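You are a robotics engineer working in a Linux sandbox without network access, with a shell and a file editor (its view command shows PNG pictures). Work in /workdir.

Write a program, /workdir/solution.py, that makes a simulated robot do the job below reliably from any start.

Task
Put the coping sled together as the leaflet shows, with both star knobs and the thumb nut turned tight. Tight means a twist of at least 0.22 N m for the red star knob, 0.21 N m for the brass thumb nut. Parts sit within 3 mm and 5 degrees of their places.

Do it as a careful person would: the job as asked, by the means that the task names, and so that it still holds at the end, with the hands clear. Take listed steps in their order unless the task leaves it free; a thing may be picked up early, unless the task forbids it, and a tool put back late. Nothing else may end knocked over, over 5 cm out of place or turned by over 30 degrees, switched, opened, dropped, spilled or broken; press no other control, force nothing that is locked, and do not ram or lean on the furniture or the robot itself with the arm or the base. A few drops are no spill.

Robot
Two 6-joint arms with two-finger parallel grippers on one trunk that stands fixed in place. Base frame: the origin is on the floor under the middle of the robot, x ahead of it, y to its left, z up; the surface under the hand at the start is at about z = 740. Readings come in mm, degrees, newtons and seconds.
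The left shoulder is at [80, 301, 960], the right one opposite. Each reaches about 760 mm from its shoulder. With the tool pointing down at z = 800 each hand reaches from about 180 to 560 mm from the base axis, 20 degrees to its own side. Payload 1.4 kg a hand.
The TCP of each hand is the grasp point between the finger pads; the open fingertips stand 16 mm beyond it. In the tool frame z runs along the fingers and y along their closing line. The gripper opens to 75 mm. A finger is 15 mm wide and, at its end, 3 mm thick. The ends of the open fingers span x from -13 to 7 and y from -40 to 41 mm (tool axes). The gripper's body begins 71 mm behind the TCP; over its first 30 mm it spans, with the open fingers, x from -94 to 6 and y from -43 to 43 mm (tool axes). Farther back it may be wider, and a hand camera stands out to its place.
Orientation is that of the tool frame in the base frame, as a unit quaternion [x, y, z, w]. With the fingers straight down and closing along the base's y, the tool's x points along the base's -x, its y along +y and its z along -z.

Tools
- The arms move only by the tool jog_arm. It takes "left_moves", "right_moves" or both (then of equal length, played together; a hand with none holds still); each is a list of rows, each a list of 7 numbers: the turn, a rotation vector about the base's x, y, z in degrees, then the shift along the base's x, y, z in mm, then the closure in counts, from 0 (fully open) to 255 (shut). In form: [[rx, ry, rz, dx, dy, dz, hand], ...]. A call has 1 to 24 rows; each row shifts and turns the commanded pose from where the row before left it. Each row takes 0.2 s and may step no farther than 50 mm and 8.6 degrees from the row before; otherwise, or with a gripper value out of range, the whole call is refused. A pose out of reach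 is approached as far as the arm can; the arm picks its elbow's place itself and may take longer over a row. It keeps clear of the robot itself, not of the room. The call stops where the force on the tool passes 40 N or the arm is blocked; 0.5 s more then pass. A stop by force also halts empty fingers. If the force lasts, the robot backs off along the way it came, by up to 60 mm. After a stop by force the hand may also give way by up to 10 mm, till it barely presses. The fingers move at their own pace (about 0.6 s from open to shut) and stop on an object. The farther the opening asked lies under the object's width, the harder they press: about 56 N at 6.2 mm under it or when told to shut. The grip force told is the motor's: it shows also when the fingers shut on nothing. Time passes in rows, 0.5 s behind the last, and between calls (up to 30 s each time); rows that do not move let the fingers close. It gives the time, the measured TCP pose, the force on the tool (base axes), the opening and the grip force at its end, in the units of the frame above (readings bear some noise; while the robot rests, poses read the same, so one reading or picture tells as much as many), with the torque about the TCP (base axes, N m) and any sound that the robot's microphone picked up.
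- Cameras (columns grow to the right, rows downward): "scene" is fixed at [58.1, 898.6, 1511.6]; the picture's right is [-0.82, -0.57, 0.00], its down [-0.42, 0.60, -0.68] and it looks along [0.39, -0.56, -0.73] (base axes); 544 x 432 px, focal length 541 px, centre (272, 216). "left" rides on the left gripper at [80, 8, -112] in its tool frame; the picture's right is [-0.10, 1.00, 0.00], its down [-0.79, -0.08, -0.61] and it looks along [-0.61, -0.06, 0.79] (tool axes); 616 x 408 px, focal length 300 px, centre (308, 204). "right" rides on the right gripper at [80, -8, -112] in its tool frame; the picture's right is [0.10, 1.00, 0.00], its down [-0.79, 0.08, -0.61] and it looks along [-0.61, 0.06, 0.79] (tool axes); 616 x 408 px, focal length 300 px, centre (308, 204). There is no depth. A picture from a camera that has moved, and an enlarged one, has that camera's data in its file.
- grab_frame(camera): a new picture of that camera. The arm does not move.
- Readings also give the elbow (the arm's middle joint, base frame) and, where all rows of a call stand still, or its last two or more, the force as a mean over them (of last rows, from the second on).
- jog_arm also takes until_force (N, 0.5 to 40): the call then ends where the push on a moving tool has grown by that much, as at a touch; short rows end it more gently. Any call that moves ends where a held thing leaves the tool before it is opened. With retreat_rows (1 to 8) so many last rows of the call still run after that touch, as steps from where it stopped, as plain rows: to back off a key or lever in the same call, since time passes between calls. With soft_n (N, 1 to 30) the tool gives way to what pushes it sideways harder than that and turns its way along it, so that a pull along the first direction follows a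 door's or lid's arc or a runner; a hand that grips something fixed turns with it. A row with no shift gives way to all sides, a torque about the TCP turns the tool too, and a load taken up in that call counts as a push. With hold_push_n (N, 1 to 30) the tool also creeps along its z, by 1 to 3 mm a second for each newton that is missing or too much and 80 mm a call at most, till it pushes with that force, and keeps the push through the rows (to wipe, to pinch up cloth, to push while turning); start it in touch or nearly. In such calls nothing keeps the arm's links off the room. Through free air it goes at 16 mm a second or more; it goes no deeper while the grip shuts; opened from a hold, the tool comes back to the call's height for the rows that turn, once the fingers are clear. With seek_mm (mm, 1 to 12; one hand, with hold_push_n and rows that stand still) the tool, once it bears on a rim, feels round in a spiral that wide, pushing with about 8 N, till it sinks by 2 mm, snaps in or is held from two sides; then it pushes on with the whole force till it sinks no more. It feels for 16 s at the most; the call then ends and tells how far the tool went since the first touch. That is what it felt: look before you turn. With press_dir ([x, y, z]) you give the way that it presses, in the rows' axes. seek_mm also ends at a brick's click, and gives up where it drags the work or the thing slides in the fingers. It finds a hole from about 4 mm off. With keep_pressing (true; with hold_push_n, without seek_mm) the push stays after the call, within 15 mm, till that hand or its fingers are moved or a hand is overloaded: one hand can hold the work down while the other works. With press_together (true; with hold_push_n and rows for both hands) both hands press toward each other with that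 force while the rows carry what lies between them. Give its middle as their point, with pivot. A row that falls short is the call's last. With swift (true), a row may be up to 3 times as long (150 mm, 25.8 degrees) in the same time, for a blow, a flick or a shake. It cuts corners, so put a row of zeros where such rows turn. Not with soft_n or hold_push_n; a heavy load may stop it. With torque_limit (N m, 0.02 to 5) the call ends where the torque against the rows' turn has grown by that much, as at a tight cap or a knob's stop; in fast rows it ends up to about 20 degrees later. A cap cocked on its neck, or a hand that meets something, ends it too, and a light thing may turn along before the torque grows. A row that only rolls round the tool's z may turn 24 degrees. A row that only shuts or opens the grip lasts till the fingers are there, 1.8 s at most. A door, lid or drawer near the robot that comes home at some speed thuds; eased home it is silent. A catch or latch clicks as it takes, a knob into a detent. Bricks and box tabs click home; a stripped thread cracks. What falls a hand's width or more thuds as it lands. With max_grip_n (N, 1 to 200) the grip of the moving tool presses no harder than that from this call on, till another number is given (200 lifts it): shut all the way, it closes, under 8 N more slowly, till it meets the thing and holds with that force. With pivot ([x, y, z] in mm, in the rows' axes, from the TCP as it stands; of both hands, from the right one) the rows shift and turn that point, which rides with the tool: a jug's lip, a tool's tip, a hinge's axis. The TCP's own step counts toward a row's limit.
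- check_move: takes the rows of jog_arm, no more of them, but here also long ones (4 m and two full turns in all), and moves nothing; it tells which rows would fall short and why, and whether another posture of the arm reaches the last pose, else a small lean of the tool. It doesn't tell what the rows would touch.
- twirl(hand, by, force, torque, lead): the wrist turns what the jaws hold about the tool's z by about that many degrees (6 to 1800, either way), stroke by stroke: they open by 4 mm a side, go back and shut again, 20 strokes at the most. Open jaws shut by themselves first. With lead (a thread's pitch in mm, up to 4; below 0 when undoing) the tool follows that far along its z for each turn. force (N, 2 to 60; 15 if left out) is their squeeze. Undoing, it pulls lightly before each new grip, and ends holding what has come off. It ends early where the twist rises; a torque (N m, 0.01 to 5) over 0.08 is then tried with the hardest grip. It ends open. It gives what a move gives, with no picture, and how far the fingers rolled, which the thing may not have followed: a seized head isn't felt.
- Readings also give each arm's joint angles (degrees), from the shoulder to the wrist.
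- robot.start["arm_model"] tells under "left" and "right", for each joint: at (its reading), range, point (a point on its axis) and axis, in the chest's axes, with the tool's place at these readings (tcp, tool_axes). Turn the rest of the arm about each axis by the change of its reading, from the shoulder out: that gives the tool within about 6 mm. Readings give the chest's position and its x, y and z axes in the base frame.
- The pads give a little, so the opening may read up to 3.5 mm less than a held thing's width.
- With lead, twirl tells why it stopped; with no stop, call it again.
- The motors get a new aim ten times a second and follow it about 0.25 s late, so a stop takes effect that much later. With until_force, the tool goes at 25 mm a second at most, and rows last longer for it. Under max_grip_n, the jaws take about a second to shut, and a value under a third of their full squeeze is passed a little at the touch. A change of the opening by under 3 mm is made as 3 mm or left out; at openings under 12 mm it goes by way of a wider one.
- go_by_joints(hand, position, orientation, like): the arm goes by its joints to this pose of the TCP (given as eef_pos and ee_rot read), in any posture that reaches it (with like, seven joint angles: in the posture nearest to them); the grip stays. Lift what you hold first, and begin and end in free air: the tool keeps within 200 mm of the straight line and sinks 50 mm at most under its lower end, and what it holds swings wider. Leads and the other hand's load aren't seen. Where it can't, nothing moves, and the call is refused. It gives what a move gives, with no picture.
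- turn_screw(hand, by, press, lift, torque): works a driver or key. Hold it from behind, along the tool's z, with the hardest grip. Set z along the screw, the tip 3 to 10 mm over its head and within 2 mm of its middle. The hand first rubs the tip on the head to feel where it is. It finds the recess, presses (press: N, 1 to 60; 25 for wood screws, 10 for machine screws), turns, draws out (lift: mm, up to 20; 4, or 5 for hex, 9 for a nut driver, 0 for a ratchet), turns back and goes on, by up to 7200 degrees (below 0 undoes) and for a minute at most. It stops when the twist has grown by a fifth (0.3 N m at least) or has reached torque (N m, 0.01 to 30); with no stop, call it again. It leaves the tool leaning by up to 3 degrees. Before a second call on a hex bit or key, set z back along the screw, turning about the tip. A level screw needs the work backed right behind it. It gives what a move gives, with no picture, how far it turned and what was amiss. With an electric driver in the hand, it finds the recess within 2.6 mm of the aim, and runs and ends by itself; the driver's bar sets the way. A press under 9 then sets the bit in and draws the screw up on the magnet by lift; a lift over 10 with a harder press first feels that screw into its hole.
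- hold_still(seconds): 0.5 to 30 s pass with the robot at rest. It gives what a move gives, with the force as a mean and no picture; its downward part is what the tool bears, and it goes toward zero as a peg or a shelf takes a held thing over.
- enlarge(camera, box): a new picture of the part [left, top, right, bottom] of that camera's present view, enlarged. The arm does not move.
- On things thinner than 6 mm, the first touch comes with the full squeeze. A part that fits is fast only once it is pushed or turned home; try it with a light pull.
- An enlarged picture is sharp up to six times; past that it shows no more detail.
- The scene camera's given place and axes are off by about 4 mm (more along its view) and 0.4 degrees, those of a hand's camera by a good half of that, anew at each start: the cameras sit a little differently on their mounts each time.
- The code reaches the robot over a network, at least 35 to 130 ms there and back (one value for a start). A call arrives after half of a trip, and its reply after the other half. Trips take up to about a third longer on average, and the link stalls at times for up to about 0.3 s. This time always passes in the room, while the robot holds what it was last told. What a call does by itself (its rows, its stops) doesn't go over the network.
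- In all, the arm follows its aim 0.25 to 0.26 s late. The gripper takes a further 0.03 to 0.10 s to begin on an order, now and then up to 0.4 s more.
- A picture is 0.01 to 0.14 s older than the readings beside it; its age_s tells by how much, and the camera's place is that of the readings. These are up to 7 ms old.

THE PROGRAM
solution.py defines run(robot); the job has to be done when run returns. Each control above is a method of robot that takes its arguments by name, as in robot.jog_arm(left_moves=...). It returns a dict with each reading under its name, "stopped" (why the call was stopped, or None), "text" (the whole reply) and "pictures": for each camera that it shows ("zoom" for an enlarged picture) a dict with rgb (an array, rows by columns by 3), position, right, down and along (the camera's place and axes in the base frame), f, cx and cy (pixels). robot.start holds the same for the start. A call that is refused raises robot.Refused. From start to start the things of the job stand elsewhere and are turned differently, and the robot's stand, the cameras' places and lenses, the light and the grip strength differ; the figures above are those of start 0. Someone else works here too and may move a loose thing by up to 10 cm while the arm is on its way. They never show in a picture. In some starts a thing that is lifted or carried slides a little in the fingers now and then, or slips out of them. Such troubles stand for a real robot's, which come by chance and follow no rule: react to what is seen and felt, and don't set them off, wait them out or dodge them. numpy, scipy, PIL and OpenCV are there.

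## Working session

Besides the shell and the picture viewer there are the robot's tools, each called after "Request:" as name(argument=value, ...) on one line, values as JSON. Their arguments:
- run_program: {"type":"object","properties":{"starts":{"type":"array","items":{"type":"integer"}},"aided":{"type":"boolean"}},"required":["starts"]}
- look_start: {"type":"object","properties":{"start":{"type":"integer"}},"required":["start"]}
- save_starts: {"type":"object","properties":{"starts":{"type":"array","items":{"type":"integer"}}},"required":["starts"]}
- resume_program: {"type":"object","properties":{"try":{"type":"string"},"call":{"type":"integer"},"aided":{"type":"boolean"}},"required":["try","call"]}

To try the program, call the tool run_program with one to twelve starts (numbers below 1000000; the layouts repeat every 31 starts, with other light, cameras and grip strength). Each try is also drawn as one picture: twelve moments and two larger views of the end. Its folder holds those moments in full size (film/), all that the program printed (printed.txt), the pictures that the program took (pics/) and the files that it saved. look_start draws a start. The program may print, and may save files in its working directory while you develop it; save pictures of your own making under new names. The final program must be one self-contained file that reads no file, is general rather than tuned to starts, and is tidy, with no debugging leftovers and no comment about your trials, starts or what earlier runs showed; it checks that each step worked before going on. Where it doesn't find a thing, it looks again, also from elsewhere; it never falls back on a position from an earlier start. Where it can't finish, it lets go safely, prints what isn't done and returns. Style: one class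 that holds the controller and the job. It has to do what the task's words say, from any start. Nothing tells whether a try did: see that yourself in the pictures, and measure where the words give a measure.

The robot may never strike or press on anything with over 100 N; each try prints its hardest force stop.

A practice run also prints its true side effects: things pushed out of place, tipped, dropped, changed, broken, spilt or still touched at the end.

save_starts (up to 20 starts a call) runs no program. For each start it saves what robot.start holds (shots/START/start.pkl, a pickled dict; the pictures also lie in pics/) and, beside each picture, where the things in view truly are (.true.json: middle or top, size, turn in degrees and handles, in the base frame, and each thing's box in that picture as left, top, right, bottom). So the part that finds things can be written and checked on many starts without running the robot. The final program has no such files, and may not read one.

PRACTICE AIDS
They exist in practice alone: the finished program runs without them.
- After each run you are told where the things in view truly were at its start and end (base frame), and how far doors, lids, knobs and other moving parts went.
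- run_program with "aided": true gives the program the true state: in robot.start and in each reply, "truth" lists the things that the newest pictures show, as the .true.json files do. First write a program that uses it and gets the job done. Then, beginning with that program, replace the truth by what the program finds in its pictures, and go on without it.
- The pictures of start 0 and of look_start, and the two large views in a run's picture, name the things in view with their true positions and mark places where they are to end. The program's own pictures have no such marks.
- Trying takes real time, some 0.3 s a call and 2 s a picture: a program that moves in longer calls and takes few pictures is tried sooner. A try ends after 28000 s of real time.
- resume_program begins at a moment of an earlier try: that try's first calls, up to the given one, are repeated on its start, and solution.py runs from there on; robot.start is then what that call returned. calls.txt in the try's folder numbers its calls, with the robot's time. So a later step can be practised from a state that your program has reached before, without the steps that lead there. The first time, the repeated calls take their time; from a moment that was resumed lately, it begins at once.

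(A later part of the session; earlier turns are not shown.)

```bash
cd /workdir; cat src/c_vis.py src/d_models.py
```

```text
# ---------------------------------------------------------------- pictures

CELL = 5.0
GRID = np.stack(np.meshgrid(np.arange(130, 950, CELL), np.arange(-620, 820, CELL), [TABLE], indexing="ij"), -1)[:, :, 0]


def read_picture(picture):
    axes = np.array([picture["right"], picture["down"], picture["along"]], float).T
    pose = shift(picture["position"])
    pose[:3, :3] = Rotation.from_matrix(axes).as_matrix()
    image = np.asarray(picture["rgb"], np.float32)
    return Record(image=image, pose=pose, f=picture["f"], centre=np.array([picture["cx"], picture["cy"]]),
                  size=np.array(image.shape[1::-1]))


def project(view, points):
    """Pixels of points given in the camera's frame."""
    return points[..., :2] / np.maximum(points[..., 2:], 1.0) * view.f + view.centre


def on_plane(view, camera, pixels, height):
    """Where the rays through pixels meet a level plane above the table; far away if they do not."""
    rays = np.c_[(pixels - view.centre) / view.f, np.ones(len(pixels))] @ camera[:3, :3].T
    return camera[:3, 3] + rays * (TABLE + height - camera[2, 3]) / np.minimum(rays[:, 2:], -1e-3)


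def in_frame(view, pixels, margin=0.0):
    return ((pixels > margin) & (pixels < view.size - margin)).all(-1)


def sample(image, pixels):
    """Bilinear values at a two-dimensional array of pixels."""
    return cv2.remap(image, (pixels - 0.5).astype(np.float32), None, cv2.INTER_LINEAR,
                     borderMode=cv2.BORDER_REPLICATE)


def hidden(points, eye, solids, grow):
    """Which points lie behind one of the solids, as seen from the eye."""
    result = np.zeros(len(points), bool)
    for body in solids:
        normals, offsets = body.planes[:, :3], body.planes[:, 3] - grow
        start = normals @ eye + offsets
        rate = (points - eye) @ normals.T
        with np.errstate(divide="ignore", invalid="ignore"):
            cross = -start / rate
        enter = np.where(rate < 0, cross, 0).max(1)
        leave = np.where(rate > 0, cross, 1).min(1).clip(max=1)
        result |= enter < leave
    return result


def contour(shape, pose, blockers=()):
    """Visible edge points of a shape, with outward normals and groups; pose and blockers in the camera's frame."""
    eye = inv(pose)[:3, 3]
    e = shape.edges
    ray = eye - e[:, :3]
    front_1, front_2 = (ray * e[:, 6:9]).sum(1) > 0, (ray * e[:, 9:12]).sum(1) > 0
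    is_hole = e[:, 12] == HOLE
    keep = np.where(is_hole, front_1, front_1 != front_2)
    e, normal = e[keep], unit(np.cross(e[keep, 3:6], ray[keep]))
    outward = e[:, 9:12] + e[:, 6:9] * ~is_hole[keep, None]
    normal *= np.where((normal * outward).sum(1) < 0, -1, 1)[:, None]
    points, normals, groups = [e[:, :3]], [normal], [e[:, 12]]
    r = shape.rings
    towards = eye[:2] - r[:, :2]
    cosine = (r[:, 3] * r[:, 4] + (r[:, 2] - eye[2]) * r[:, 5]) / (r[:, 4] * norm(towards, axis=1) + 1e-9)
    r, towards, cosine = (a[np.abs(cosine) < 1] for a in (r, towards, cosine))
    for sign in (1, -1):
        a = np.arctan2(towards[:, 1], towards[:, 0]) + sign * np.arccos(cosine)
        radial = np.c_[np.cos(a), np.sin(a)]
        points.append(np.c_[r[:, :2] + r[:, 3:4] * radial, r[:, 2]])
        normals.append(np.c_[r[:, 4:5] * radial, r[:, 5]])
        groups.append(r[:, 6])
    points, normals, groups = np.vstack(points), np.vstack(normals), np.concatenate(groups).astype(int)
    beside = points + 0.3 * normals * (groups != HOLE)[:, None]
    keep = ~hidden(beside + (beside - eye) * (groups == OUTLINE)[:, None], eye, shape.solids, -0.1)
    keep[keep] = ~hidden(apply(pose, points[keep]), np.zeros(3), blockers, 1.5)
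    return points[keep], normals[keep], groups[keep]


def wood_colour(views):
    """The table's colour in one camera's views."""
    rgb = np.vstack([view.image[::4, ::4].reshape(-1, 3) for view in views]) + 1
    warm, yellow = rgb[:, 0] / rgb[:, 1], rgb[:, 1] / rgb[:, 2]
    bright = rgb[:, 1] > 0.6 * np.percentile(rgb[:, 1], 90)
    return np.median(rgb[bright & (warm > 0.97) & (warm < 1.35) & (yellow > 1.12) & (yellow < 1.55)], axis=0)


def colour_mask(name, rgb):
    """Which colours, given as shares of the table's colour, belong to a class."""
    logs = np.log(rgb + 0.04)
    features = (logs[..., 0] - logs[..., 1], logs[..., 1] - logs[..., 2], logs.max(-1))
    return np.all([(f > low) & (f < high) for f, (low, high) in zip(features, COLOURS[name])], axis=0)


def find_edges(view, pixels, outward, reach, colour, outline):
    """Along each normal: the offset of the likeliest edge, and how far to trust it."""
    step = max(0.5, reach / 12)
    offsets = np.arange(-int(reach / step) - 5, int(reach / step) + 6) * step
    image = cv2.GaussianBlur(view.image, (0, 0), max(0.6, 0.8 * step))
    across = pixels[:, None] + offsets[None, :, None] * outward[:, None]
    sideways = outward[:, None, ::-1] * (1.2, -1.2)
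    profile = sum(sample(image, across + k * sideways) for k in (-1, 0, 1)) / 3
    slope = norm(profile[:, 2:] - profile[:, :-2], axis=2) / (2 * step)
    low, middle, high = slope[:, 3:-5], slope[:, 4:-4], slope[:, 5:-3]
    inside = colour_mask(colour, profile)
    fitting = np.where(outline[:, None], 0.12 + 0.44 * (inside[:, :-10] | inside[:, 2:-8]) * (2.0 - inside[:, 10:]), 1)
    trust = np.minimum(middle * max(step, 1) / (0.02 + 0.05 * profile[:, 5:-5].mean(2)), 1) * fitting
    score = trust * middle ** 0.5 * ((middle >= low) & (middle >= high)) * np.exp(-(offsets[5:-5] / reach) ** 2)
    best = np.arange(len(pixels)), score.argmax(1)
    peak = 0.5 * (low[best] - high[best]) / np.minimum(low[best] - 2 * middle[best] + high[best], -1e-6)
    return offsets[5:-5][best[1]] + step * peak.clip(-1, 1), trust[best] * (score[best] > 0)


def fit(shape, colour, views, prior, spread, blockers=(), reach=6.0, start=None):
    """Fits a shape's edges to views from one camera place, with a Gaussian prior on its pose in that camera.

    Gives the pose, its covariance, the share of the outline that agrees with it and the number of those points.
    """
    pose, firmness = prior if start is None else start, inv(spread)
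    information, agreeing, total = firmness, 0, 0
    for reach in [*np.geomspace(reach, 1.0, int(np.log(reach) / 0.45) + 2), 0.8]:
        points, normals, groups = contour(shape, pose, blockers)
        matches = []
        for view in views:
            seen = apply(pose, points)
            pixels = project(view, seen)
            keep = in_frame(view, pixels, 3) & (seen[:, 2] > 20) & ((groups == OUTLINE) | (reach < 2.5))
            if keep.any():
                scale = view.f / np.median(seen[keep, 2])
                outward = unit((normals[keep] @ pose[:3, :3].T)[:, :2])
                outline = groups[keep] == OUTLINE
                offset, trust = find_edges(view, pixels[keep], outward, max(2.0, reach * scale), colour, outline)
                edge = (pixels[keep] + offset[:, None] * outward - view.centre) / view.f
                planes = np.c_[outward, -(outward * edge).sum(1)]
                noise = np.full(len(trust), np.hypot(0.35 / scale, reach / 7))
                matches.append(np.c_[points[keep], unit(planes), trust, noise, outline])
        if not matches:
            break
        points, planes, (trust, noise, outline) = (m := np.vstack(matches))[:, :3], m[:, 3:6], m[:, 6:].T
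        for _ in range(3):
            miss = (apply(pose, points) * planes).sum(1)
            local = planes @ pose[:3, :3]
            rates = np.c_[np.radians(np.cross(points, local)), local]
            weight = trust / (1 + (miss / noise) ** 2 / 2) / (2 * noise) ** 2
            information = rates.T * weight @ rates + firmness
            pull = rates.T @ (weight * miss) + firmness @ to_vector(inv(prior) @ pose)
            pose = pose @ from_vector(-np.linalg.solve(information, pull))
        agreeing, total = ((np.abs(miss) < 2.5 * noise) & (trust > 0.45) & (outline > 0)).sum(), outline.sum()
    return Record(pose=pose, spread=inv(information), share=agreeing / max(total, 1), count=agreeing)


def silhouette(view, bodies, grow=0):
    """The pixels that convex bodies in the camera's frame cover."""
    mask = np.zeros(view.size[::-1], np.uint8)
    for body in bodies:
        points = body.points[body.points[:, 2] > 5]
        if len(points) > 2:
            corners = cv2.convexHull(((project(view, points).clip(-4000, 4000) - 0.5) * 8).astype(np.int32))
            cv2.fillConvexPoly(mask, corners, 1, shift=3)
    return cv2.dilate(mask, np.ones((2 * grow + 1,) * 2, np.uint8)) > 0


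def plan_view(view, camera, mask, height):
    """A mask's values over the grid of the table, at a height; 0 where the view does not show the cell."""
    seen = apply(inv(camera), GRID + (0, 0, height))
    pixels = project(view, seen)
    values = sample(np.where(view.hand, 0, mask).astype(np.float32), pixels)
    return values * (in_frame(view, pixels) & (seen[..., 2] > 20))


def match_base(view, camera):
    """The score and the pose of the best green rectangle of the base's size that has wood around it."""
    green = colour_mask("green", view.image)
    inner = plan_view(view, camera, 2.0 * green - 1, 10)
    outer = plan_view(view, camera, 1.0 * colour_mask("wood", view.image) - green, 10)
    cells = np.mgrid[-36:37, -36:37].transpose(1, 2, 0) * CELL
    best = (-1, None)
    for yaw in range(0, 180, 5):
        beyond = (np.abs(cells @ turn("z", yaw)[:2, :2]) - (125, 75)).max(2)
        inside, around = (beyond < 0).astype(np.float32), ((beyond >= 0) & (beyond < 22)).astype(np.float32)
        score = np.sqrt(cv2.filter2D(inner, -1, inside / inside.sum(), borderType=0).clip(0)
                        * cv2.filter2D(outer, -1, around / around.sum(), borderType=0).clip(0))
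        i, j = np.unravel_index(score.argmax(), score.shape)
        if score[i, j] > best[0]:
            best = score[i, j], on_table(*GRID[i, j, :2], yaw)
    return best


# ---------------------------------------------------------------- the things of the job

# Limits of log(red / green), log(green / blue) and log(brightest), all relative to the table's wood.
COLOURS = {
    "wood": ((-0.05, 0.06), (-0.07, 0.09), (-0.9, 0.6)),
    "green": ((-2, -0.22), (-0.3, 0.3), (-2.2, 0.1)),
    "dark": ((-0.3, 0.15), (-0.6, 0.1), (-4, -0.95)),
}

STUDS = {"A": (-95, -10, 74), "B": (0, -10, 74), "C": (80, -20, 94)}
PINS = [(-95, -48), (-95, 28), (0, -48), (0, 28), (-60, 61), (60, 61)]
LETTERING = np.array([[(x, y, 12) for x in np.arange(40, 112, 1.5)] for y in (-66, -64, -62, -60)])


def base_shape(p=(12, 0.5, 74, 94, 3.8, 0.9, 24, 3.0, 1.2)):
    pieces = [block((-125, 125), (-75, 75), (0, p[0]), p[1], 4)]
    for x, y, top in STUDS.values():
        top = p[2] if top < 80 else p[3]
        pieces.append(lathe([(p[4], top - 16), (p[4], top - p[5]), (p[4] - p[5], top)], (x, y), METAL, 16, 2.2))
        pieces[-1].edges = pieces[-1].edges[pieces[-1].edges[:, 2] > top - 5]
        pieces[-1].solids = lathe([(4, 12), (4, top - 17), (p[4] - 1, top)], (x, y)).solids
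    for centre in PINS:
        pieces.append(lathe([(p[7], 12), (p[7], p[6] - p[8]), (p[7] - p[8], p[6])], centre, METAL, 12, 99))
        pieces[-1].edges = pieces[-1].edges[pieces[-1].edges[:, 2] > 20]
    return join(*pieces)


def finger(side):
    """A finger's two blades, with its inner face at y = 0."""
    tip = [(x, y, 15) for x in (6, -6.3) for y in (0, 2.7)]
    waist = [(x, y, -11) for x in (6, -26) for y in (0, 7.25)]
    root = [(x, y, z) for x, z in ((6, -51), (6, -67), (-57, -49), (-57, -67)) for y in (2.5, 23.8)]
    return np.array(tip + waist) * (1, side, 1), np.array(waist + root) * (1, side, 1)


BASE = base_shape()
OPEN_FINGERS = join(*[hull(blade + (0, side * 37.5, 0), 1.5) for side in (1, -1) for blade in finger(side)])
FINGERS = {side: [solid(blade) for blade in finger(side)]
           + block((-94, -57), sorted((0, side * 22)), (-67, -47)).solids for side in (1, -1)}
HOUSING = block((-94, 8), (-48, 48), (-101, -57)).solids


def hand_solids(opening):
    return HOUSING + [body for side in (1, -1) for body in moved(FINGERS[side], shift(0, side * opening / 2))]
```

```bash
cd /workdir; cat src/m_motion.py src/n_sight.py; cat dev/build.py dev/spy.py dev/t12.py dev/vv.py
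```

```text
class SledBuilder:
    """The controller of both arms and the job that they do."""

    def __init__(self, robot):
        self.robot = robot
        self.arms = {}
        for i, hand in enumerate(SIDE):
            lens = read_picture(robot.start["pictures"][hand])
            mount = inv(tool_reading(robot.start, hand)) @ lens.pose
            self.arms[hand] = Record(
                name=hand, lens=lens, told_mount=mount, mount=mount, wood=None, closure=0, held=None, parked=False,
                way=np.zeros(6), friction=np.c_[np.zeros(6), FRICTION],
                doubt=np.tile(np.eye(2) * 0.09, (6, 1, 1)), errors=slice(3 + 14 * i, 17 + 14 * i))
        self.state = np.r_[np.zeros(3), ERROR_MEAN, ERROR_MEAN]
        self.covariance = START_COVARIANCE.copy()
        self.base, self.leaflet, self.parts, self.fixtures = None, None, [], []
        self.read(robot.start)

    # ------------------------------------------------------------ readings

    def read(self, reply):
        for hand, arm in self.arms.items():
            j, s = reply[hand + "_joint angles"], SIDE[hand]
            arm.q = refine(hand, [-s * j[0], j[1], j[3], j[4], s * (j[5] - 90), s * j[6]], tool_reading(reply, hand))
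            arm.width = reply[hand + "_width"]
            arm.force = np.array(reply[hand + "_contact_force"])
        return reply

    def correction(self, arm, q, way, state=None):
        """What the links' true angles have beyond the motors' readings: offset, play and sag."""
        errors = (self.state if state is None else state)[arm.errors]
        load = weight_on_joints(q)
        return errors[:6] - errors[6:12] * way + np.array([0, errors[12] * load[0], 0, errors[13] * load[1], 0, 0])

    def angles(self, arm):
        return arm.q + self.correction(arm, arm.q, arm.way)

    def tool(self, arm):
        return forward(arm.name, self.angles(arm))

    def solve(self, arm, pose):
        """True joint angles for a tool pose, or None where the motors cannot get there."""
        angles = inverse(arm.name, pose)
        return angles if angles is not None and self.room_in_joints(arm, angles) > 0 else None

    def room_in_joints(self, arm, angles):
        q = angles - self.state[arm.errors][:6]
        return np.minimum(q - JOINT_LOW, JOINT_HIGH - q).min()

    # ------------------------------------------------------------ motion

    def take_over(self, arm):
        """Makes the robot's commanded pose a known one: the pose that is read."""
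        pose, q, s = forward(arm.name, arm.q), arm.q, SIDE[arm.name]
        arm.command = q.copy()
        self.read(self.robot.go_by_joints(
            hand=arm.name, position=pose[:3, 3].tolist(),
            orientation=Rotation.from_matrix(pose[:3, :3]).as_quat().tolist(),
            like=[float(a) for a in (-s * q[0], q[1], 0, q[2], q[3], 90 + s * q[4], s * q[5])]))

    def play(self, arm, commands, hold=0, **options):
        """Sends joint commands as rows; tells whether they all ran."""
        rows, scale = [], 3 if options.get("swift") else 1
        for command in commands:
            start = arm.command
            step = gap(forward(arm.name, start), forward(arm.name, command))
            count = int(max(norm(step[:3]) / 8.2, norm(step[3:]) / 47) / scale) + 1
            poses = [forward(arm.name, q) for q in np.linspace(start, command, count + 1)]
            rows += [[*map(float, gap(a, b)), arm.closure] for a, b in zip(poses, poses[1:])]
            arm.command = command
        rows += [[0.0] * 6 + [arm.closure]] * hold
        for i in range(0, len(rows), 24):
            reply = self.read(self.robot.jog_arm(**{arm.name + "_moves": rows[i:i + 24]}, **options))
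            if reply["stopped"] or "out of reach" in reply["text"]:
                self.take_over(arm)
                return False
        return True

    def drive(self, arm, path, pace=1.0, hold=1, free=True, **options):
        """Follows true joint angles, each motor led by as much as its friction takes."""
        before, here = arm.q, self.angles(arm)
        commands, command, travel = [], arm.command, np.zeros(6)
        for angles in timed(arm.name, [here, *path], pace):
            moving = np.abs(angles - here) > 0.04
            way = np.where(moving, np.sign(angles - here), arm.way)
            travel = np.where(way == arm.way, travel, 0) + np.abs(angles - here) * moving
            arm.way, here = way, np.where(moving, angles, here)
            led = here - self.correction(arm, here, way) + arm.friction[:, 0] + arm.friction[:, 1] * way
            command = np.where(moving, led, command).clip(JOINT_LOW - LEAD_ROOM, JOINT_HIGH + LEAD_ROOM)
            commands.append(command)
        done = self.play(arm, commands, hold, **options)
        self.age_calibration(arm, np.abs(arm.q - before))
        if done and free:
            self.learn_friction(arm, np.abs(arm.q - before), travel)
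        return done

    def learn_friction(self, arm, moved, travel):
        """Updates each joint's bias and friction from how far it rests behind its command."""
        for j in np.flatnonzero(travel > 0):
            doubt = arm.doubt[j] + np.eye(2) * (0.04 ** 2 + min(moved[j] * 0.01, 0.15) ** 2)
            h = np.array([1, arm.way[j]])
            gain = doubt @ h / (h @ doubt @ h + 0.06 ** 2)
            arm.friction[j] += gain * np.clip(arm.command[j] - arm.q[j] - h @ arm.friction[j], -0.7, 0.7)
            arm.friction[j] = arm.friction[j].clip((-1.5, 0.15), (1.5, 3.0))
            arm.doubt[j] = doubt - np.outer(gain, h @ doubt)

    def age_calibration(self, arm, moved):
        offsets = np.arange(6) + arm.errors.start
        self.covariance[offsets, offsets] += np.minimum(0.02 + 0.003 * moved, 0.08) ** 2

    def fingers(self, arm, opening, force=200):
        """Opens to that many mm, or shuts with at most that force."""
        arm.closure = int(np.clip(255 * (1 - opening / 75), 0, 255))
        self.play(arm, [], hold=1 if opening else 2, max_grip_n=force)

    # ------------------------------------------------------------ sight

    def look(self, arm, at=None, margin=8.0):
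        """A picture from a hand's camera, enlarged round some points in that camera's frame if they are given."""
        if at is None:
            picture = self.robot.grab_frame(camera=arm.name)["pictures"][arm.name]
        else:
            lens = arm.lens
            pixels = project(lens, at).clip(0, lens.size)
            need = np.ptp(pixels, axis=0) + 2 * margin * lens.f / at[:, 2].mean()
            size = lens.size * np.clip((need / lens.size).max(), 0.2, 1)
            corner = ((pixels.min(0) + pixels.max(0) - size) / 2).clip(0, lens.size - size)
            box = [int(edge) for edge in (*corner, *(corner + size))]
            picture = self.robot.enlarge(camera=arm.name, box=box)["pictures"]["zoom"]
        view = read_picture(picture)
        arm.q = refine(arm.name, arm.q, view.pose @ inv(arm.told_mount), 0.3)
        view.arm, view.q, view.way, view.opening = arm, arm.q, arm.way, arm.width
        return view if arm.wood is None else self.develop(view)

    def develop(self, view):
        """Scales a view's colours by the table's and marks what the hand hides."""
        view.image = view.image / view.arm.wood
        view.fingers = moved(hand_solids(view.opening), inv(view.arm.mount))
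        view.hand = silhouette(view, view.fingers, int(view.f / 90))
        return view

    def camera(self, view, state=None):
        angles = view.q + self.correction(view.arm, view.q, view.way, state)
        return forward(view.arm.name, angles) @ view.arm.mount

    def expect(self, view, pose=None):
        """A pose (or the base's) in a view's camera, how the state moves it there, and its covariance."""
        def seen(state):
            return inv(self.camera(view, state)) @ (on_table(*state[:3]) if pose is None else pose)

        expected, errors = seen(self.state), view.arm.errors
        rates = np.zeros((6, len(self.state)))
        for i in (0, 1, 2, *range(errors.start, errors.stop)):
            rates[:, i] = to_vector(inv(expected) @ seen(self.state + 0.01 * np.eye(len(self.state))[i])) / 0.01
        joints = rates[:, errors][:, :6]
        return expected, rates, (rates @ self.covariance @ rates.T + joints @ joints.T * 0.1 ** 2
                                 + np.diag([0.1, 0.1, 0.1, 0.3, 0.3, 0.3]) ** 2)

    def blockers(self, view, but=None):
        """The solids of the hand and of the parts, in a view's camera."""
        to_camera, bodies = inv(self.camera(view)), list(view.fingers)
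        for part in self.parts:
            if part is not but and (part is view.arm.held or part.pose is not None):
                pose = part.in_camera if part is view.arm.held else to_camera @ self.place_of(part)
                bodies += moved(part.kind.shape.solids, pose)
        return bodies

    def place_of(self, part):
        return self.base_pose() @ part.seat if part.mounted else part.pose

    def base_pose(self):
        return on_table(*self.state[:3])

    def measure_base(self, views, start=None):
        """Fits the base and corrects the state by it; gives its pose by this camera, or None."""
        expected, rates, spread = self.expect(views[0])
        reach = 12.0 if start is not None else np.clip(3 * np.sqrt(np.trace(spread[3:, 3:])), 4, 15)
        found = fit(BASE, "green", views, expected, spread, self.blockers(views[0]), reach, start)
        if found.share < 0.6 or found.count < 25:
            return None
        gain = self.covariance @ rates.T @ inv(spread)
        self.state = self.state + gain @ to_vector(inv(expected) @ found.pose)
        self.covariance = self.covariance - gain @ (spread - found.spread) @ gain.T
        return self.camera(views[0]) @ found.pose

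    def calibrate_mount(self, arm, view):
        """Finds where the camera sits from how the open fingers look."""
        found = fit(OPEN_FINGERS, "dark", [view], inv(arm.told_mount), np.diag([0.1, 0.1, 0.1, 3, 3, 3]) ** 2, (), 6)
        if found.share > 0.7:
            arm.mount = inv(found.pose)
        return found.share > 0.7

    def find_base(self, views):
        """Finds the base in survey views, and with it the errors of both arms."""
        matches = sorted(((*match_base(view, self.camera(view)), view) for view in views), key=lambda m: -m[0])
        matches = [(inv(self.camera(view)) @ pose, view) for score, pose, view in matches if score > 0.3]
        if not matches:
            return False
        pose = self.camera(matches[0][1]) @ matches[0][0]
        self.state[:3] = *pose[:2, 3], yaw_of(pose)
        self.forget_base(60, 10)
        used = []
        for start, view in matches:
            expected, _, spread = self.expect(view)
            start = start @ turn("z", 180 * (abs(yaw_of(inv(expected) @ start)) > 90))
            known = np.trace(spread[3:, 3:]) < 25
            if known or norm(gap(expected, start)[3:]) < 130:
                if self.measure_base([view], None if known else start) is not None:
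                    used.append(view)
        if self.lettering(used, 180) > self.lettering(used, 0):
            self.state[2] += 180
        for _ in range(2):
            self.covariance = START_COVARIANCE.copy()
            used = [view for view in used if self.measure_base([view]) is not None]
        return all(any(view.arm is arm for view in used) for arm in self.arms.values())

    def forget_base(self, shifted, turned):
        self.covariance[:3], self.covariance[:, :3] = 0, 0
        self.covariance[:3, :3] = np.diag([shifted, shifted, turned]) ** 2

    def lettering(self, views, yaw):
        """How patchy the base looks where its name is printed, were it turned by that yaw."""
        values = []
        for view in views:
            pixels = project(view, apply(inv(self.camera(view)) @ self.base_pose() @ turn("z", yaw), LETTERING))
            shown = in_frame(view, pixels) & (sample(view.hand.astype(np.float32), pixels) == 0)
            steps = np.abs(np.diff(np.log(sample(view.image, pixels)[..., 0] + 0.04), axis=1))
            values += list(steps[shown[:, 1:] & shown[:, :-1]])
        return np.mean(values) if values else 0.0
import sys,glob
parts=[open(f).read() for f in sorted(glob.glob('/workdir/src/[a-z]_*.py'))]
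s=''.join(parts)
open('/workdir/dev/core.py','w').write(s)
for f in sys.argv[1:]: s+='\n\n'+open(f).read()
open('/workdir/solution.py','w').write(s)
import pickle,re
np.set_printoptions(precision=2,suppress=True,linewidth=200)
class Spy:
    def __init__(s,r): s.r=r;s.start=r.start;s.Refused=r.Refused;s.last=None;s.n=0;s.T={};s.clock=0;s.note(r.start)
    def note(s,r):
        for t in r.get('truth') or []: s.T[(t['name'],tuple(t['centre']))]=t
    def __getattr__(s,n):
        f=getattr(s.r,n)
        def g(**k):
            s.last=f(**k);s.n+=1;s.note(s.last);s.clock=s.last.get('clock',s.clock)
            if n not in('grab_frame','enlarge'):
                t=' / '.join(l for l in s.last['text'].split('\n') if l.strip() and not re.match(r'(left_|right_|chest|clock|truth|left joints|right joints)',l))
                if t: print('   #%d %s: %s'%(s.n,n,t[:300]))
            return s.last
        return g
def run(robot):
    robot=Spy(robot);S=SledBuilder(robot);log=[];fine=[]
    def shot(arm,tag,box=None):
        r=robot.grab_frame(camera=arm.name) if box is None else robot.enlarge(camera=arm.name,box=box)
        log.append(dict(tag=tag,h=arm.name,q=arm.q.copy(),way=arm.way.copy(),c=arm.command.copy(),width=arm.width,pic=r['pictures'][arm.name if box is None else 'zoom']))
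    def go(arm,pose,**k):
        q=S.solve(arm,pose)
        if q is None: print('no ik');return False
        q0,w0=arm.q,arm.way;S.drive(arm,[q],**k);fine.append((arm.name,q0,w0,arm.q,arm.way,arm.command,q-S.angles(arm)));return True
    for arm in S.arms.values(): S.take_over(arm)
    def park(arm): s=SIDE[arm.name];go(arm,tool_pose([250,s*480,980],s*40))
    park(S.arms['right']);rng=np.random.default_rng(0)
    for arm in S.arms.values():
        s=SIDE[arm.name];sh=shoulder(arm.name)
        for sw,r,z,yaw,tilt in ((30,300,990,30,0),(25,420,940,10,5),(-10,300,990,-10,0),(-15,430,930,-40,10),(-45,380,960,-20,0),(-40,420,940,-75,0)):
            p=np.array([sh[0]+r*np.cos(np.radians(sw)),sh[1]+s*r*np.sin(np.radians(sw)),z])
            if go(arm,tool_pose(p,s*yaw,tilt)): shot(arm,'survey')
        shot(arm,'fingers',[180,100,436,270])
        if FINE:
          for k in range(5):
            p=np.array([rng.uniform(400,500),s*rng.uniform(100,250),920]);yaw=rng.uniform(-70,70)-s*20;out=[]
            for dz in (0,-20,-30,-35,-38,-41,-46):
                P=tool_pose(p+[0,0,dz],yaw,15);go(arm,P,hold=2);g=gap(S.tool(arm),P);out.append('%.1f/%.1f/%.1f'%(norm(g[3:5]),g[5],norm(g[:3])))
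            print(' '.join(out))
        park(arm)
    pickle.dump((list(robot.T.values()),log,{h:a.told_mount for h,a in S.arms.items()},fine),open('log.pkl','wb'))
FINE=0
import os;os.system('python3 /workdir/dev/build.py >/dev/null; true') if 0 else None
import glob
exec(''.join(open(f).read() for f in sorted(glob.glob('/workdir/src/[a-z]_*.py'))))
import pickle,json,time
from PIL import Image
from data import *
def load(path):
    d=json.load(open(path+'.json'));d['rgb']=np.array(Image.open(path+'.png').convert('RGB'));return nview(d)
def woodof(im):
    c=im.reshape(-1,3)[::7]+1;a=c[:,0]/c[:,1];b=c[:,1]/c[:,2];m=(a>1.0)&(a<1.35)&(b>1.12)&(b<1.55)&(c[:,1]>90)
    return np.median(c[m],0)
def nview(pic,wood=None):
    v=read_picture(pic);v.raw=v.image.astype(np.uint8);v.image=v.image/(woodof(v.image) if wood is None else wood).astype(np.float32);return v
def draw(view,shape,pose,k=1,blockers=(),im=None):
    if im is None: im=cv2.resize(view.raw,None,fx=k,fy=k,interpolation=cv2.INTER_CUBIC)
    P,N,G=contour(shape,pose,blockers)
    for u,g in zip(project(view,apply(pose,P))*k,G):
        if abs(u).max()<1e4: cv2.circle(im,(int((u[0]-.5)*16),int((u[1]-.5)*16)),14,[(0,255,0),(255,255,0),(255,0,255)][g],-1,cv2.LINE_AA,4)
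    return im
def save(ims,cols=3,f='/tmp/m.png',k=1):
    H=max(i.shape[0] for i in ims);W=max(i.shape[1] for i in ims)
    M=np.zeros((H*((len(ims)+cols-1)//cols),W*cols,3),np.uint8)
    for i,im in enumerate(ims): M[i//cols*H:i//cols*H+im.shape[0],i%cols*W:i%cols*W+im.shape[1]]=im
    if k!=1: M=cv2.resize(M,None,fx=k,fy=k,interpolation=cv2.INTER_AREA)
    cv2.imwrite(f,M[...,::-1])
def tune(items,make,p0,sig,colour,rounds=4,reach=1.5,spread=(2,2,2,5,5,5)):
    """items: [views,pose,blockers,(extra)]; make(p,item)->shape. Fits shape numbers with the poses free."""
    p=np.array(p0,float);sig=np.array(sig,float);S=np.diag(np.array(spread,float)**2)
    from scipy.spatial import cKDTree
    for r in range(rounds):
        H=np.diag(1/sig**2);g=(p-p0)/sig**2;ms=[];cache={}
        for it in items:
            views,pose,bl=it[:3];key=it[3] if len(it)>3 else 0
            if key not in cache: cache[key]=[make(p+d,key) for d in np.vstack([p*0,np.eye(len(p))*.02])]
            sh=cache[key];f=fit(sh[0],colour,views,pose,S,bl,reach if r else max(reach,3));it[1]=pose=f.pose
            P,N,G=contour(sh[0],pose,bl);D=[]
            for s2 in sh[1:]:
                P2=contour(s2,pose,bl)[0];d,i=cKDTree(P2).query(P);D.append(((P2[i]-P)*N).sum(1)/.02*(d<.2))
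            D=np.array(D).T;J=[];R=[];W=[]
            for v in views:
                X=apply(pose,P);u=project(v,X);ok=in_frame(v,u,3)
                if not ok.any(): continue
                sc=v.f/X[ok,2];n=unit((N[ok]@pose[:3,:3].T)[:,:2]);o,t=find_edges(v,u[ok],n,max(2,reach*np.median(sc)),colour,G[ok]==0)
                nz=np.hypot(.35/sc,.12);R.append(-o/sc);W.append(t/(1+(o/sc/nz)**2/2)/(2*nz)**2);J.append(np.c_[D[ok],np.radians(np.cross(P[ok],N[ok])),N[ok]])
            if not J: continue
            J=np.vstack(J);R=np.concatenate(R);W=np.concatenate(W);n=len(p);A=J.T*W@J;b=J.T@(W*R);A[n:,n:]+=inv(S)
            K=A[:n,n:]@inv(A[n:,n:]);H+=A[:n,:n]-K@A[n:,:n];g+=b[:n]-K@b[n:];ms.append(np.median(abs(R)))
        p=p-np.linalg.solve(H,g).clip(-1.5,1.5)
    print('p',p,'\nsd',np.sqrt(np.diag(inv(H))),'med %.3f'%np.median(ms))
    return p
def offline(s):
    T,log,M,_=survey(s)
    R=Record(start=pickle.load(open(f'/workdir/shots/{s}/start.pkl','rb')));S=SledBuilder(R);V=[]
    for e in log:
        v=read_picture(e['pic']);v.raw=v.image.astype(np.uint8);a=v.arm=S.arms[e['h']];v.q=refine(a.name,e['q'],v.pose@inv(a.told_mount),.3);v.way=e['way'];v.opening=e['width'];v.tag=e['tag'];V.append(v)
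    for a in S.arms.values():
        a.wood=wood_colour([v for v in V if v.arm is a]);z=[v for v in V if v.arm is a and v.tag=='fingers'][0]
        assert S.calibrate_mount(a,S.develop(z))
    V=[S.develop(v) for v in V if v.tag=='survey']
    import lay
    TT={(t['name'],tuple(t['centre'])):t for t in lay.truth(s)+T}
    if s==0: TT[1]=dict(name='brass thumb nut',centre=[677,-15,748],yaw=57)
    if s==13: TT[1]=dict(name='black spacer',centre=[438,-311,747],yaw=57)
    return S,V,list(TT.values())
```

View /workdir/start0/pics/000_scene.png

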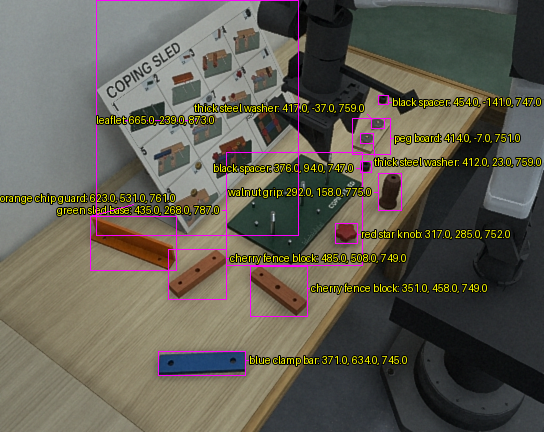

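```bash
cd /workdir; python3 dev/lay.py; cat dev/lay.py dev/data.py dev/s1.py; ls runs; ls runs/005_start3/pics | head -50
```

```text
{"time_s": 0.0, "things": [{"name": "green sled base", "centre": [435.0, 268.0, 787.0], "size": [250.0, 150.0, 94.0], "yaw": -92.0, "tilt": 0, "foot_top_z": [740.0, 834.0], "box": [226, 152, 362, 265]}, {"name": "cherry fence block", "centre": [485.0, 508.0, 749.0], "size": [26.0, 108.0, 18.0], "yaw": -10.0, "tilt": 0, "foot_top_z": [740.0, 758.0], "box": [168, 249, 226, 299]}, {"name": "black spacer", "centre": [454.0, -141.0, 747.0], "size": [20.0, 19.0, 14.0], "yaw": 162.0, "tilt": 0, "foot_top_z": [740.0, 754.0], "box": [378, 95, 388, 104]}, {"name": "thick steel washer", "centre": [412.0, 23.0, 759.0], "size": [28.0, 27.0, 5.0], "yaw": -86.0, "tilt": 0, "foot_top_z": [757.0, 762.0], "box": [360, 133, 373, 143]}, {"name": "cherry fence block", "centre": [351.0, 458.0, 749.0], "size": [26.0, 108.0, 18.0], "yaw": -98.0, "tilt": 0, "foot_top_z": [740.0, 758.0], "box": [250, 266, 307, 31
0 space 454,-141,162 | space 376,94,131 | bar 371,634,-143 | block 485,508,-10 | block 351,458,-98 | base 435,268,-92 | leafl 665,239,-88 | guard 623,531,-170 | board 414,-7,-86 | knob 317,285,-7 | knob 490,84,45 | washe 412,23,-86 | washe 417,-37,-86 | grip 292,158,109
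1 space 407,-238,31 | space 537,-14,-97 | bar 396,547,-45 | nut 521,-94,-39 | block 297,389,-10 | block 393,434,74 | base 431,152,-33 | leafl 694,184,-90 | guard 500,433,102 | board 368,-81,-93 | knob 615,-147,31 | knob 304,-106,74 | washe 370,-51,-93 | washe 367,-111,-93 | grip 297,-210,72
2 space 419,-274,-130 | space 446,-43,153 | bar 500,464,-134 | nut 634,-140,-100 | block 668,374,-47 | block 379,93,166 | base 582,43,-79 | guard 482,274,-15 | board 450,-186,-89 | knob 676,-292,-139 | knob 379,-165,162 | washe 450,-156,-89 | washe 451,-216,-89 | grip 518,-156,-171
3 space 388,-132,83 | space 298,159,102 | bar 362,458,-165 | nut 323,-264,122 | block 358,224,110 | block 305,315,104 | base 453,33,83 | leafl 657,2,-91 | guard 622,314,13 | board 406,-220,-96 | knob 296,-90,-29 | knob 482,-185,24 | washe 409,-190,-96 | washe 402,-250,-96 | grip 358,-370,169
4 space 357,-105,-65 | space 339,44,-18 | bar 396,417,-18 | nut 411,-210,23 | block 347,251,173 | block 456,289,-31 | base 504,78,-109 | guard 612,412,61 | knob 609,-290,125 | knob 418,-112,-116 | washe 585,-125,-96 | washe 579,-185,-96 | grip 513,-199,-99
5 space 447,-207,-23 | space 368,-74,-124 | bar 393,487,-60 | nut 519,-230,179 | block 455,338,37 | block 291,276,-97 | base 386,147,-172 | leafl 644,84,-90 | guard 268,454,-95 | board 282,-33,-89 | knob 420,-64,-91 | knob 436,-362,-172 | washe 282,-3,-89 | washe 282,-63,-89 | grip 250,-276,-80
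6 space 379,-225,140 | space 376,12,171 | bar 426,493,75 | nut 647,-112,39 | block 428,308,-77 | block 452,390,-94 | base 560,114,-86 | guard 620,375,-118 | board 491,-93,-97 | roset 315,-810,-180 | knob 384,-304,92 | knob 443,-231,172 | washe 495,-64,-97 | washe 488,-123,-97 | grip 506,-252,-9
7 space 299,244,174 | space 307,-12,-17 | bar 334,571,-142 | nut 412,-178,166 | block 315,394,84 | block 454,531,165 | base 457,202,-93 | leafl 688,200,-88 | guard 482,400,170 | board 465,-33,-107 | roset 215,-710,180 | knob 621,-160,-45 | knob 583,-65,-53 | washe 474,-5,-107 | washe 456,-62,-107 | grip 307,120,116
8 space 292,123,54 | space 441,-361,107 | bar 370,453,-85 | nut 323,-167,-170 | block 429,220,-88 | block 317,273,-92 | base 489,16,-97 | guard 499,400,-123 | board 508,-193,-67 | knob 663,-236,83 | knob 506,-428,160 | washe 496,-165,-67 | washe 519,-220,-67 | grip 379,-215,77
9 space 483,-260,-96 | space 397,-130,-47 | bar 503,498,58 | nut 427,-234,-132 | block 540,328,59 | block 432,-5,179 | base 552,105,-84 | guard 412,213,-107 | knob 371,-42,-79 | knob 713,-235,77 | washe 503,-92,-55 | washe 538,-141,-55 | grip 777,-162,-140
10 space 370,-96,67 | space 311,-451,159 | bar 344,365,-46 | nut 521,-212,18 | block 314,161,17 | block 436,197,-172 | base 487,-39,-95 | guard 510,240,-97 | board 419,-297,-95 | knob 358,43,86 | knob 495,-464,-98 | washe 422,-267,-95 | washe 417,-327,-95 | grip 301,-215,65
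11 space 474,-265,-3 | space 694,-116,-81 | bar 431,531,104 | nut 622,-71,24 | block 515,334,-69 | block 363,330,-29 | base 497,154,-88 | leafl 721,176,-91 | guard 503,516,-97 | roset 265,-760,180 | knob 389,-148,-174 | knob 364,66,-64 | washe 535,-59,-119 | washe 506,-112,-119 | grip 537,-279,17
12 space 407,-78,172 | space 666,-241,-46 | bar 523,472,25 | nut 565,-221,167 | block 401,324,2 | block 594,92,3 | base 442,99,99 | guard 623,353,-21 | board 478,-174,-87 | knob 578,-78,-73 | knob 563,-155,-20 | washe 476,-144,-87 | washe 480,-204,-87 | grip 471,-354,138
13 space 622,87,161 | bar 474,439,-46 | nut 601,-178,175 | block 545,237,-80 | block 708,370,148 | base 508,41,-88 | guard 390,233,-84 | board 505,-237,-95 | knob 617,-247,167 | knob 648,-328,111 | washe 508,-207,-95 | washe 503,-267,-95 | grip 470,-140,169
14 space 400,-155,173 | space 346,-170,77 | bar 440,475,153 | nut 432,-90,-18 | block 375,43,-104 | block 367,235,-24 | base 531,153,-90 | guard 567,502,-79 | board 503,-65,-87 | roset 265,-810,180 | knob 355,-52,-174 | knob 520,-184,-68 | washe 502,-35,-87 | washe 505,-95,-87 | grip 590,-94,-68
15 space 334,-30,47 | space 462,95,-161 | bar 373,625,72 | nut 461,-60,143 | block 302,207,24 | block 350,485,111 | base 456,262,-81 | leafl 683,224,-89 | guard 537,514,-9 | board 537,32,-86 | knob 463,31,-53 | knob 689,-65,-67 | washe 535,62,-86 | washe 539,2,-86 | grip 272,109,-17
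import json,glob,sys
import numpy as np
def truth(s):
    out={}
    for f in sorted(glob.glob(f'/workdir/shots/{s}/pics/*.true.json')):
        d=json.load(open(f))
        l=d if isinstance(d,list) else d.get('things',d)
        for t in l:
            out[(t['name'],tuple(np.round(t.get('centre',t.get('middle')))))]=t
    return list(out.values())
if __name__=='__main__':
    print(open(glob.glob('/workdir/shots/0/pics/*.true.json')[0]).read()[:900])
    for s in range(16):
        print(s,' | '.join(f"{t['name'].split()[-1][:5]} {t['centre'][0]:.0f},{t['centre'][1]:.0f},{t.get('yaw',0):.0f}" for t in sorted(truth(s),key=lambda t:t['name'])))
import pickle,glob
import numpy as np
np.set_printoptions(precision=2,suppress=True,linewidth=200)
RUNS={int(f.split('start')[1].split('/')[0]):f for f in sorted(glob.glob('/workdir/runs/01[23]_start*/log.pkl'))}
def survey(s): return pickle.load(open(RUNS[s],'rb'))
from vv import *
ims=[]
for s in sorted(RUNS):
    S,V,T=offline(s);t=time.time();n=[]
    mb=S.measure_base
    def spy(views,start=None):
        r=mb(views,start);n.append(views[0].arm.name[0]+('-' if r is None else '%.1f'%norm(gap(r,S.base_pose())[3:])));return r
    S.measure_base=spy
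    ok=S.find_base(V);B=[t for t in T if t['name']=='green sled base'][0]
    print(s,ok,'%.1fs'%(time.time()-t),S.state[:2]-B['centre'][:2],'%.1f'%wrap(S.state[2]-B['yaw']),'%.2f %.2f'%(S.lettering(V,0),S.lettering(V,180)),' '.join(n[-8:]),S.state[3:9],S.state[17:23])
    if s==9: ims=[draw(v,BASE,inv(S.camera(v))@S.base_pose(),1,v.fingers) for v in V]
save(ims,4,k=.75)
002_start3
003_start0
004_start0
005_start3
006_start12
006_start3
007_start12
008_start3
009_start12
010_start1
010_start9
011_start1
012_start1
012_start9
013_start0
013_start10
013_start11
013_start13
013_start15
013_start2
013_start3
013_start5
013_start6
013_start8
000_left.json
000_left.png
000_right.json
000_right.png
000_scene.json
000_scene.png
005_left.json
005_left.png
006_zoom.json
006_zoom.png
011_left.json
011_left.png
012_zoom.json
012_zoom.png
017_left.json
017_left.png
018_zoom.json
018_zoom.png
023_left.json
023_left.png
024_zoom.json
024_zoom.png
029_left.json
029_left.png
030_zoom.json
030_zoom.png
035_left.json
035_left.png
036_zoom.json
036_zoom.png
041_left.json
041_left.png
042_zoom.json
042_zoom.png
048_right.json
048_right.png
049_zoom.json
049_zoom.png
054_right.json
054_right.png
055_zoom.json
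055_zoom.png
060_right.json
060_right.png
061_zoom.json
061_zoom.png
066_right.json
066_right.png
067_zoom.json
067_zoom.png
```

```bash
cd /workdir; python3 dev/mont.py 4 0.6 runs/005_start3/pics/*zoom.png; cat dev/mont.py; cat dev/meas1.py
```

```text
import sys
from PIL import Image, ImageDraw
def mont(files,out='/tmp/m.png',cols=3,scale=1.0):
    ims=[Image.open(f).convert('RGB') for f in files]
    W=int(max(i.width for i in ims)*scale);H=int(max(i.height for i in ims)*scale)
    rows=(len(ims)+cols-1)//cols
    M=Image.new('RGB',(W*cols,H*rows))
    for i,(im,f) in enumerate(zip(ims,files)):
        if scale!=1: im=im.resize((int(im.width*scale),int(im.height*scale)),Image.LANCZOS)
        ImageDraw.Draw(im).text((3,3),f.split('/')[-1],fill=(255,255,0))
        M.paste(im,((i%cols)*W,(i//cols)*H))
    M.save(out)
if __name__=='__main__':
    mont(sys.argv[3:],cols=int(sys.argv[1]),scale=float(sys.argv[2]))
from meas import *
D='/workdir/runs/005_start3/pics/'
ims=[]
def do(name,shots,world,pt,make,p0,sig,**k):
    items=[]
    for f,px in shots:
        v=load(D+f+'_zoom');items.append([[v],aim(v,inv(v.pose)@world,pt,px),()])
    print(name);p=fitp(items,make,p0,np.array(sig),**k)
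    for i,(vs,pose,_) in enumerate(items): ims.append(draw(vs[0],make(p,i),pose))
    return items
do('fence',[('006',(304,213)),('012',(297,216))],on_table(305,315,104),(0,0,18),lambda p,i:join(block((-p[3],p[3]),(-p[4],p[4]),(0,p[5]),3.1),holes([(0,0)],p[0],p[5]),holes([(0,-p[2]),(0,p[2])],p[1],p[5])),[4.5,3.5,38,13,54,18],[1,1,1,1,.001,1])
do('spacer',[('036',(231,249)),('042',(246,274))],on_table(298,159),(0,0,14),lambda p,i:join(lathe([(p[1],0),(p[1],p[2]-.5),(p[1]-.5,p[2])]),holes([(0,0)],p[0],p[2])),[4.5,10,14],[1,.001,1])
do('washer',[('085',(327,180)),('091',(320,149))],on_table(402,-250,0,17),(0,0,5),lambda p,i:join(lathe([(p[1],0),(p[1],p[2]-.6),(p[1]-.6,p[2])]),holes([(0,0)],p[0],p[2])),[4.5,14,5],[1,.001,1],Ls=(12,8,5,3,3))
do('nut',[('061',(302,180)),('067',(317,150))],on_table(323,-264),(0,0,15.5),lambda p,i:join(lathe([(p[1],p[2]),(p[1],14.5),(p[3],15.5)]),holes([(0,0)],p[0],15.5)),[4.2,14.3,6,13.4],[1,.001,2,1])
zs=np.array([0,5,10,20,35,55,66,70.])
do('grip',[('073',(313,225)),('079',(310,252))],on_table(358,-370),(0,0,70),lambda p,i:join(lathe(list(zip(p[1:],zs)),splits=(2,3)),holes([(0,0)],p[0],70)),[4.5,18,18,13.5,13.4,15.7,16,14,11.5],[.1,.01,1,1,1,1,1,1,1])
def star(p,i):
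    a=np.arange(100)*2*np.pi/100;rows=[]
    for z,r0,n1,n2 in ((p[2],p[0]-p[5],(0,-1),(1,-1)),(p[2]+1.5,p[0],(1,-1),(1,0)),(p[3],p[0],(1,0),(1,1)),(24,p[0]-p[5],(1,1),(0,1))):
        r=r0*(1+p[1]*np.cos(5*a)+p[4]*np.cos(10*a));P=np.c_[r*np.cos(a),r*np.sin(a),a*0+z];T=unit(np.roll(P,-1,0)-np.roll(P,1,0));o=np.c_[T[:,1],-T[:,0],a*0]
        rows+=list(np.c_[P,T,unit(o*n1[0]+[0,0,n1[1]]),unit(o*n2[0]+[0,0,n2[1]]),a*0])
    return piece(rows,solids=[solid(np.vstack([ring(15,p[2]),ring(15,24)]))])
do('knob',[('049',(300,160)),('055',(292,135))],on_table(296,-90,-29),(0,0,24),star,[17.7,.13,12,22.5,0,1.3],[.01,.1,2,1,.03,1],ps=(3,3,20,20,20,20))
save(ims)
```

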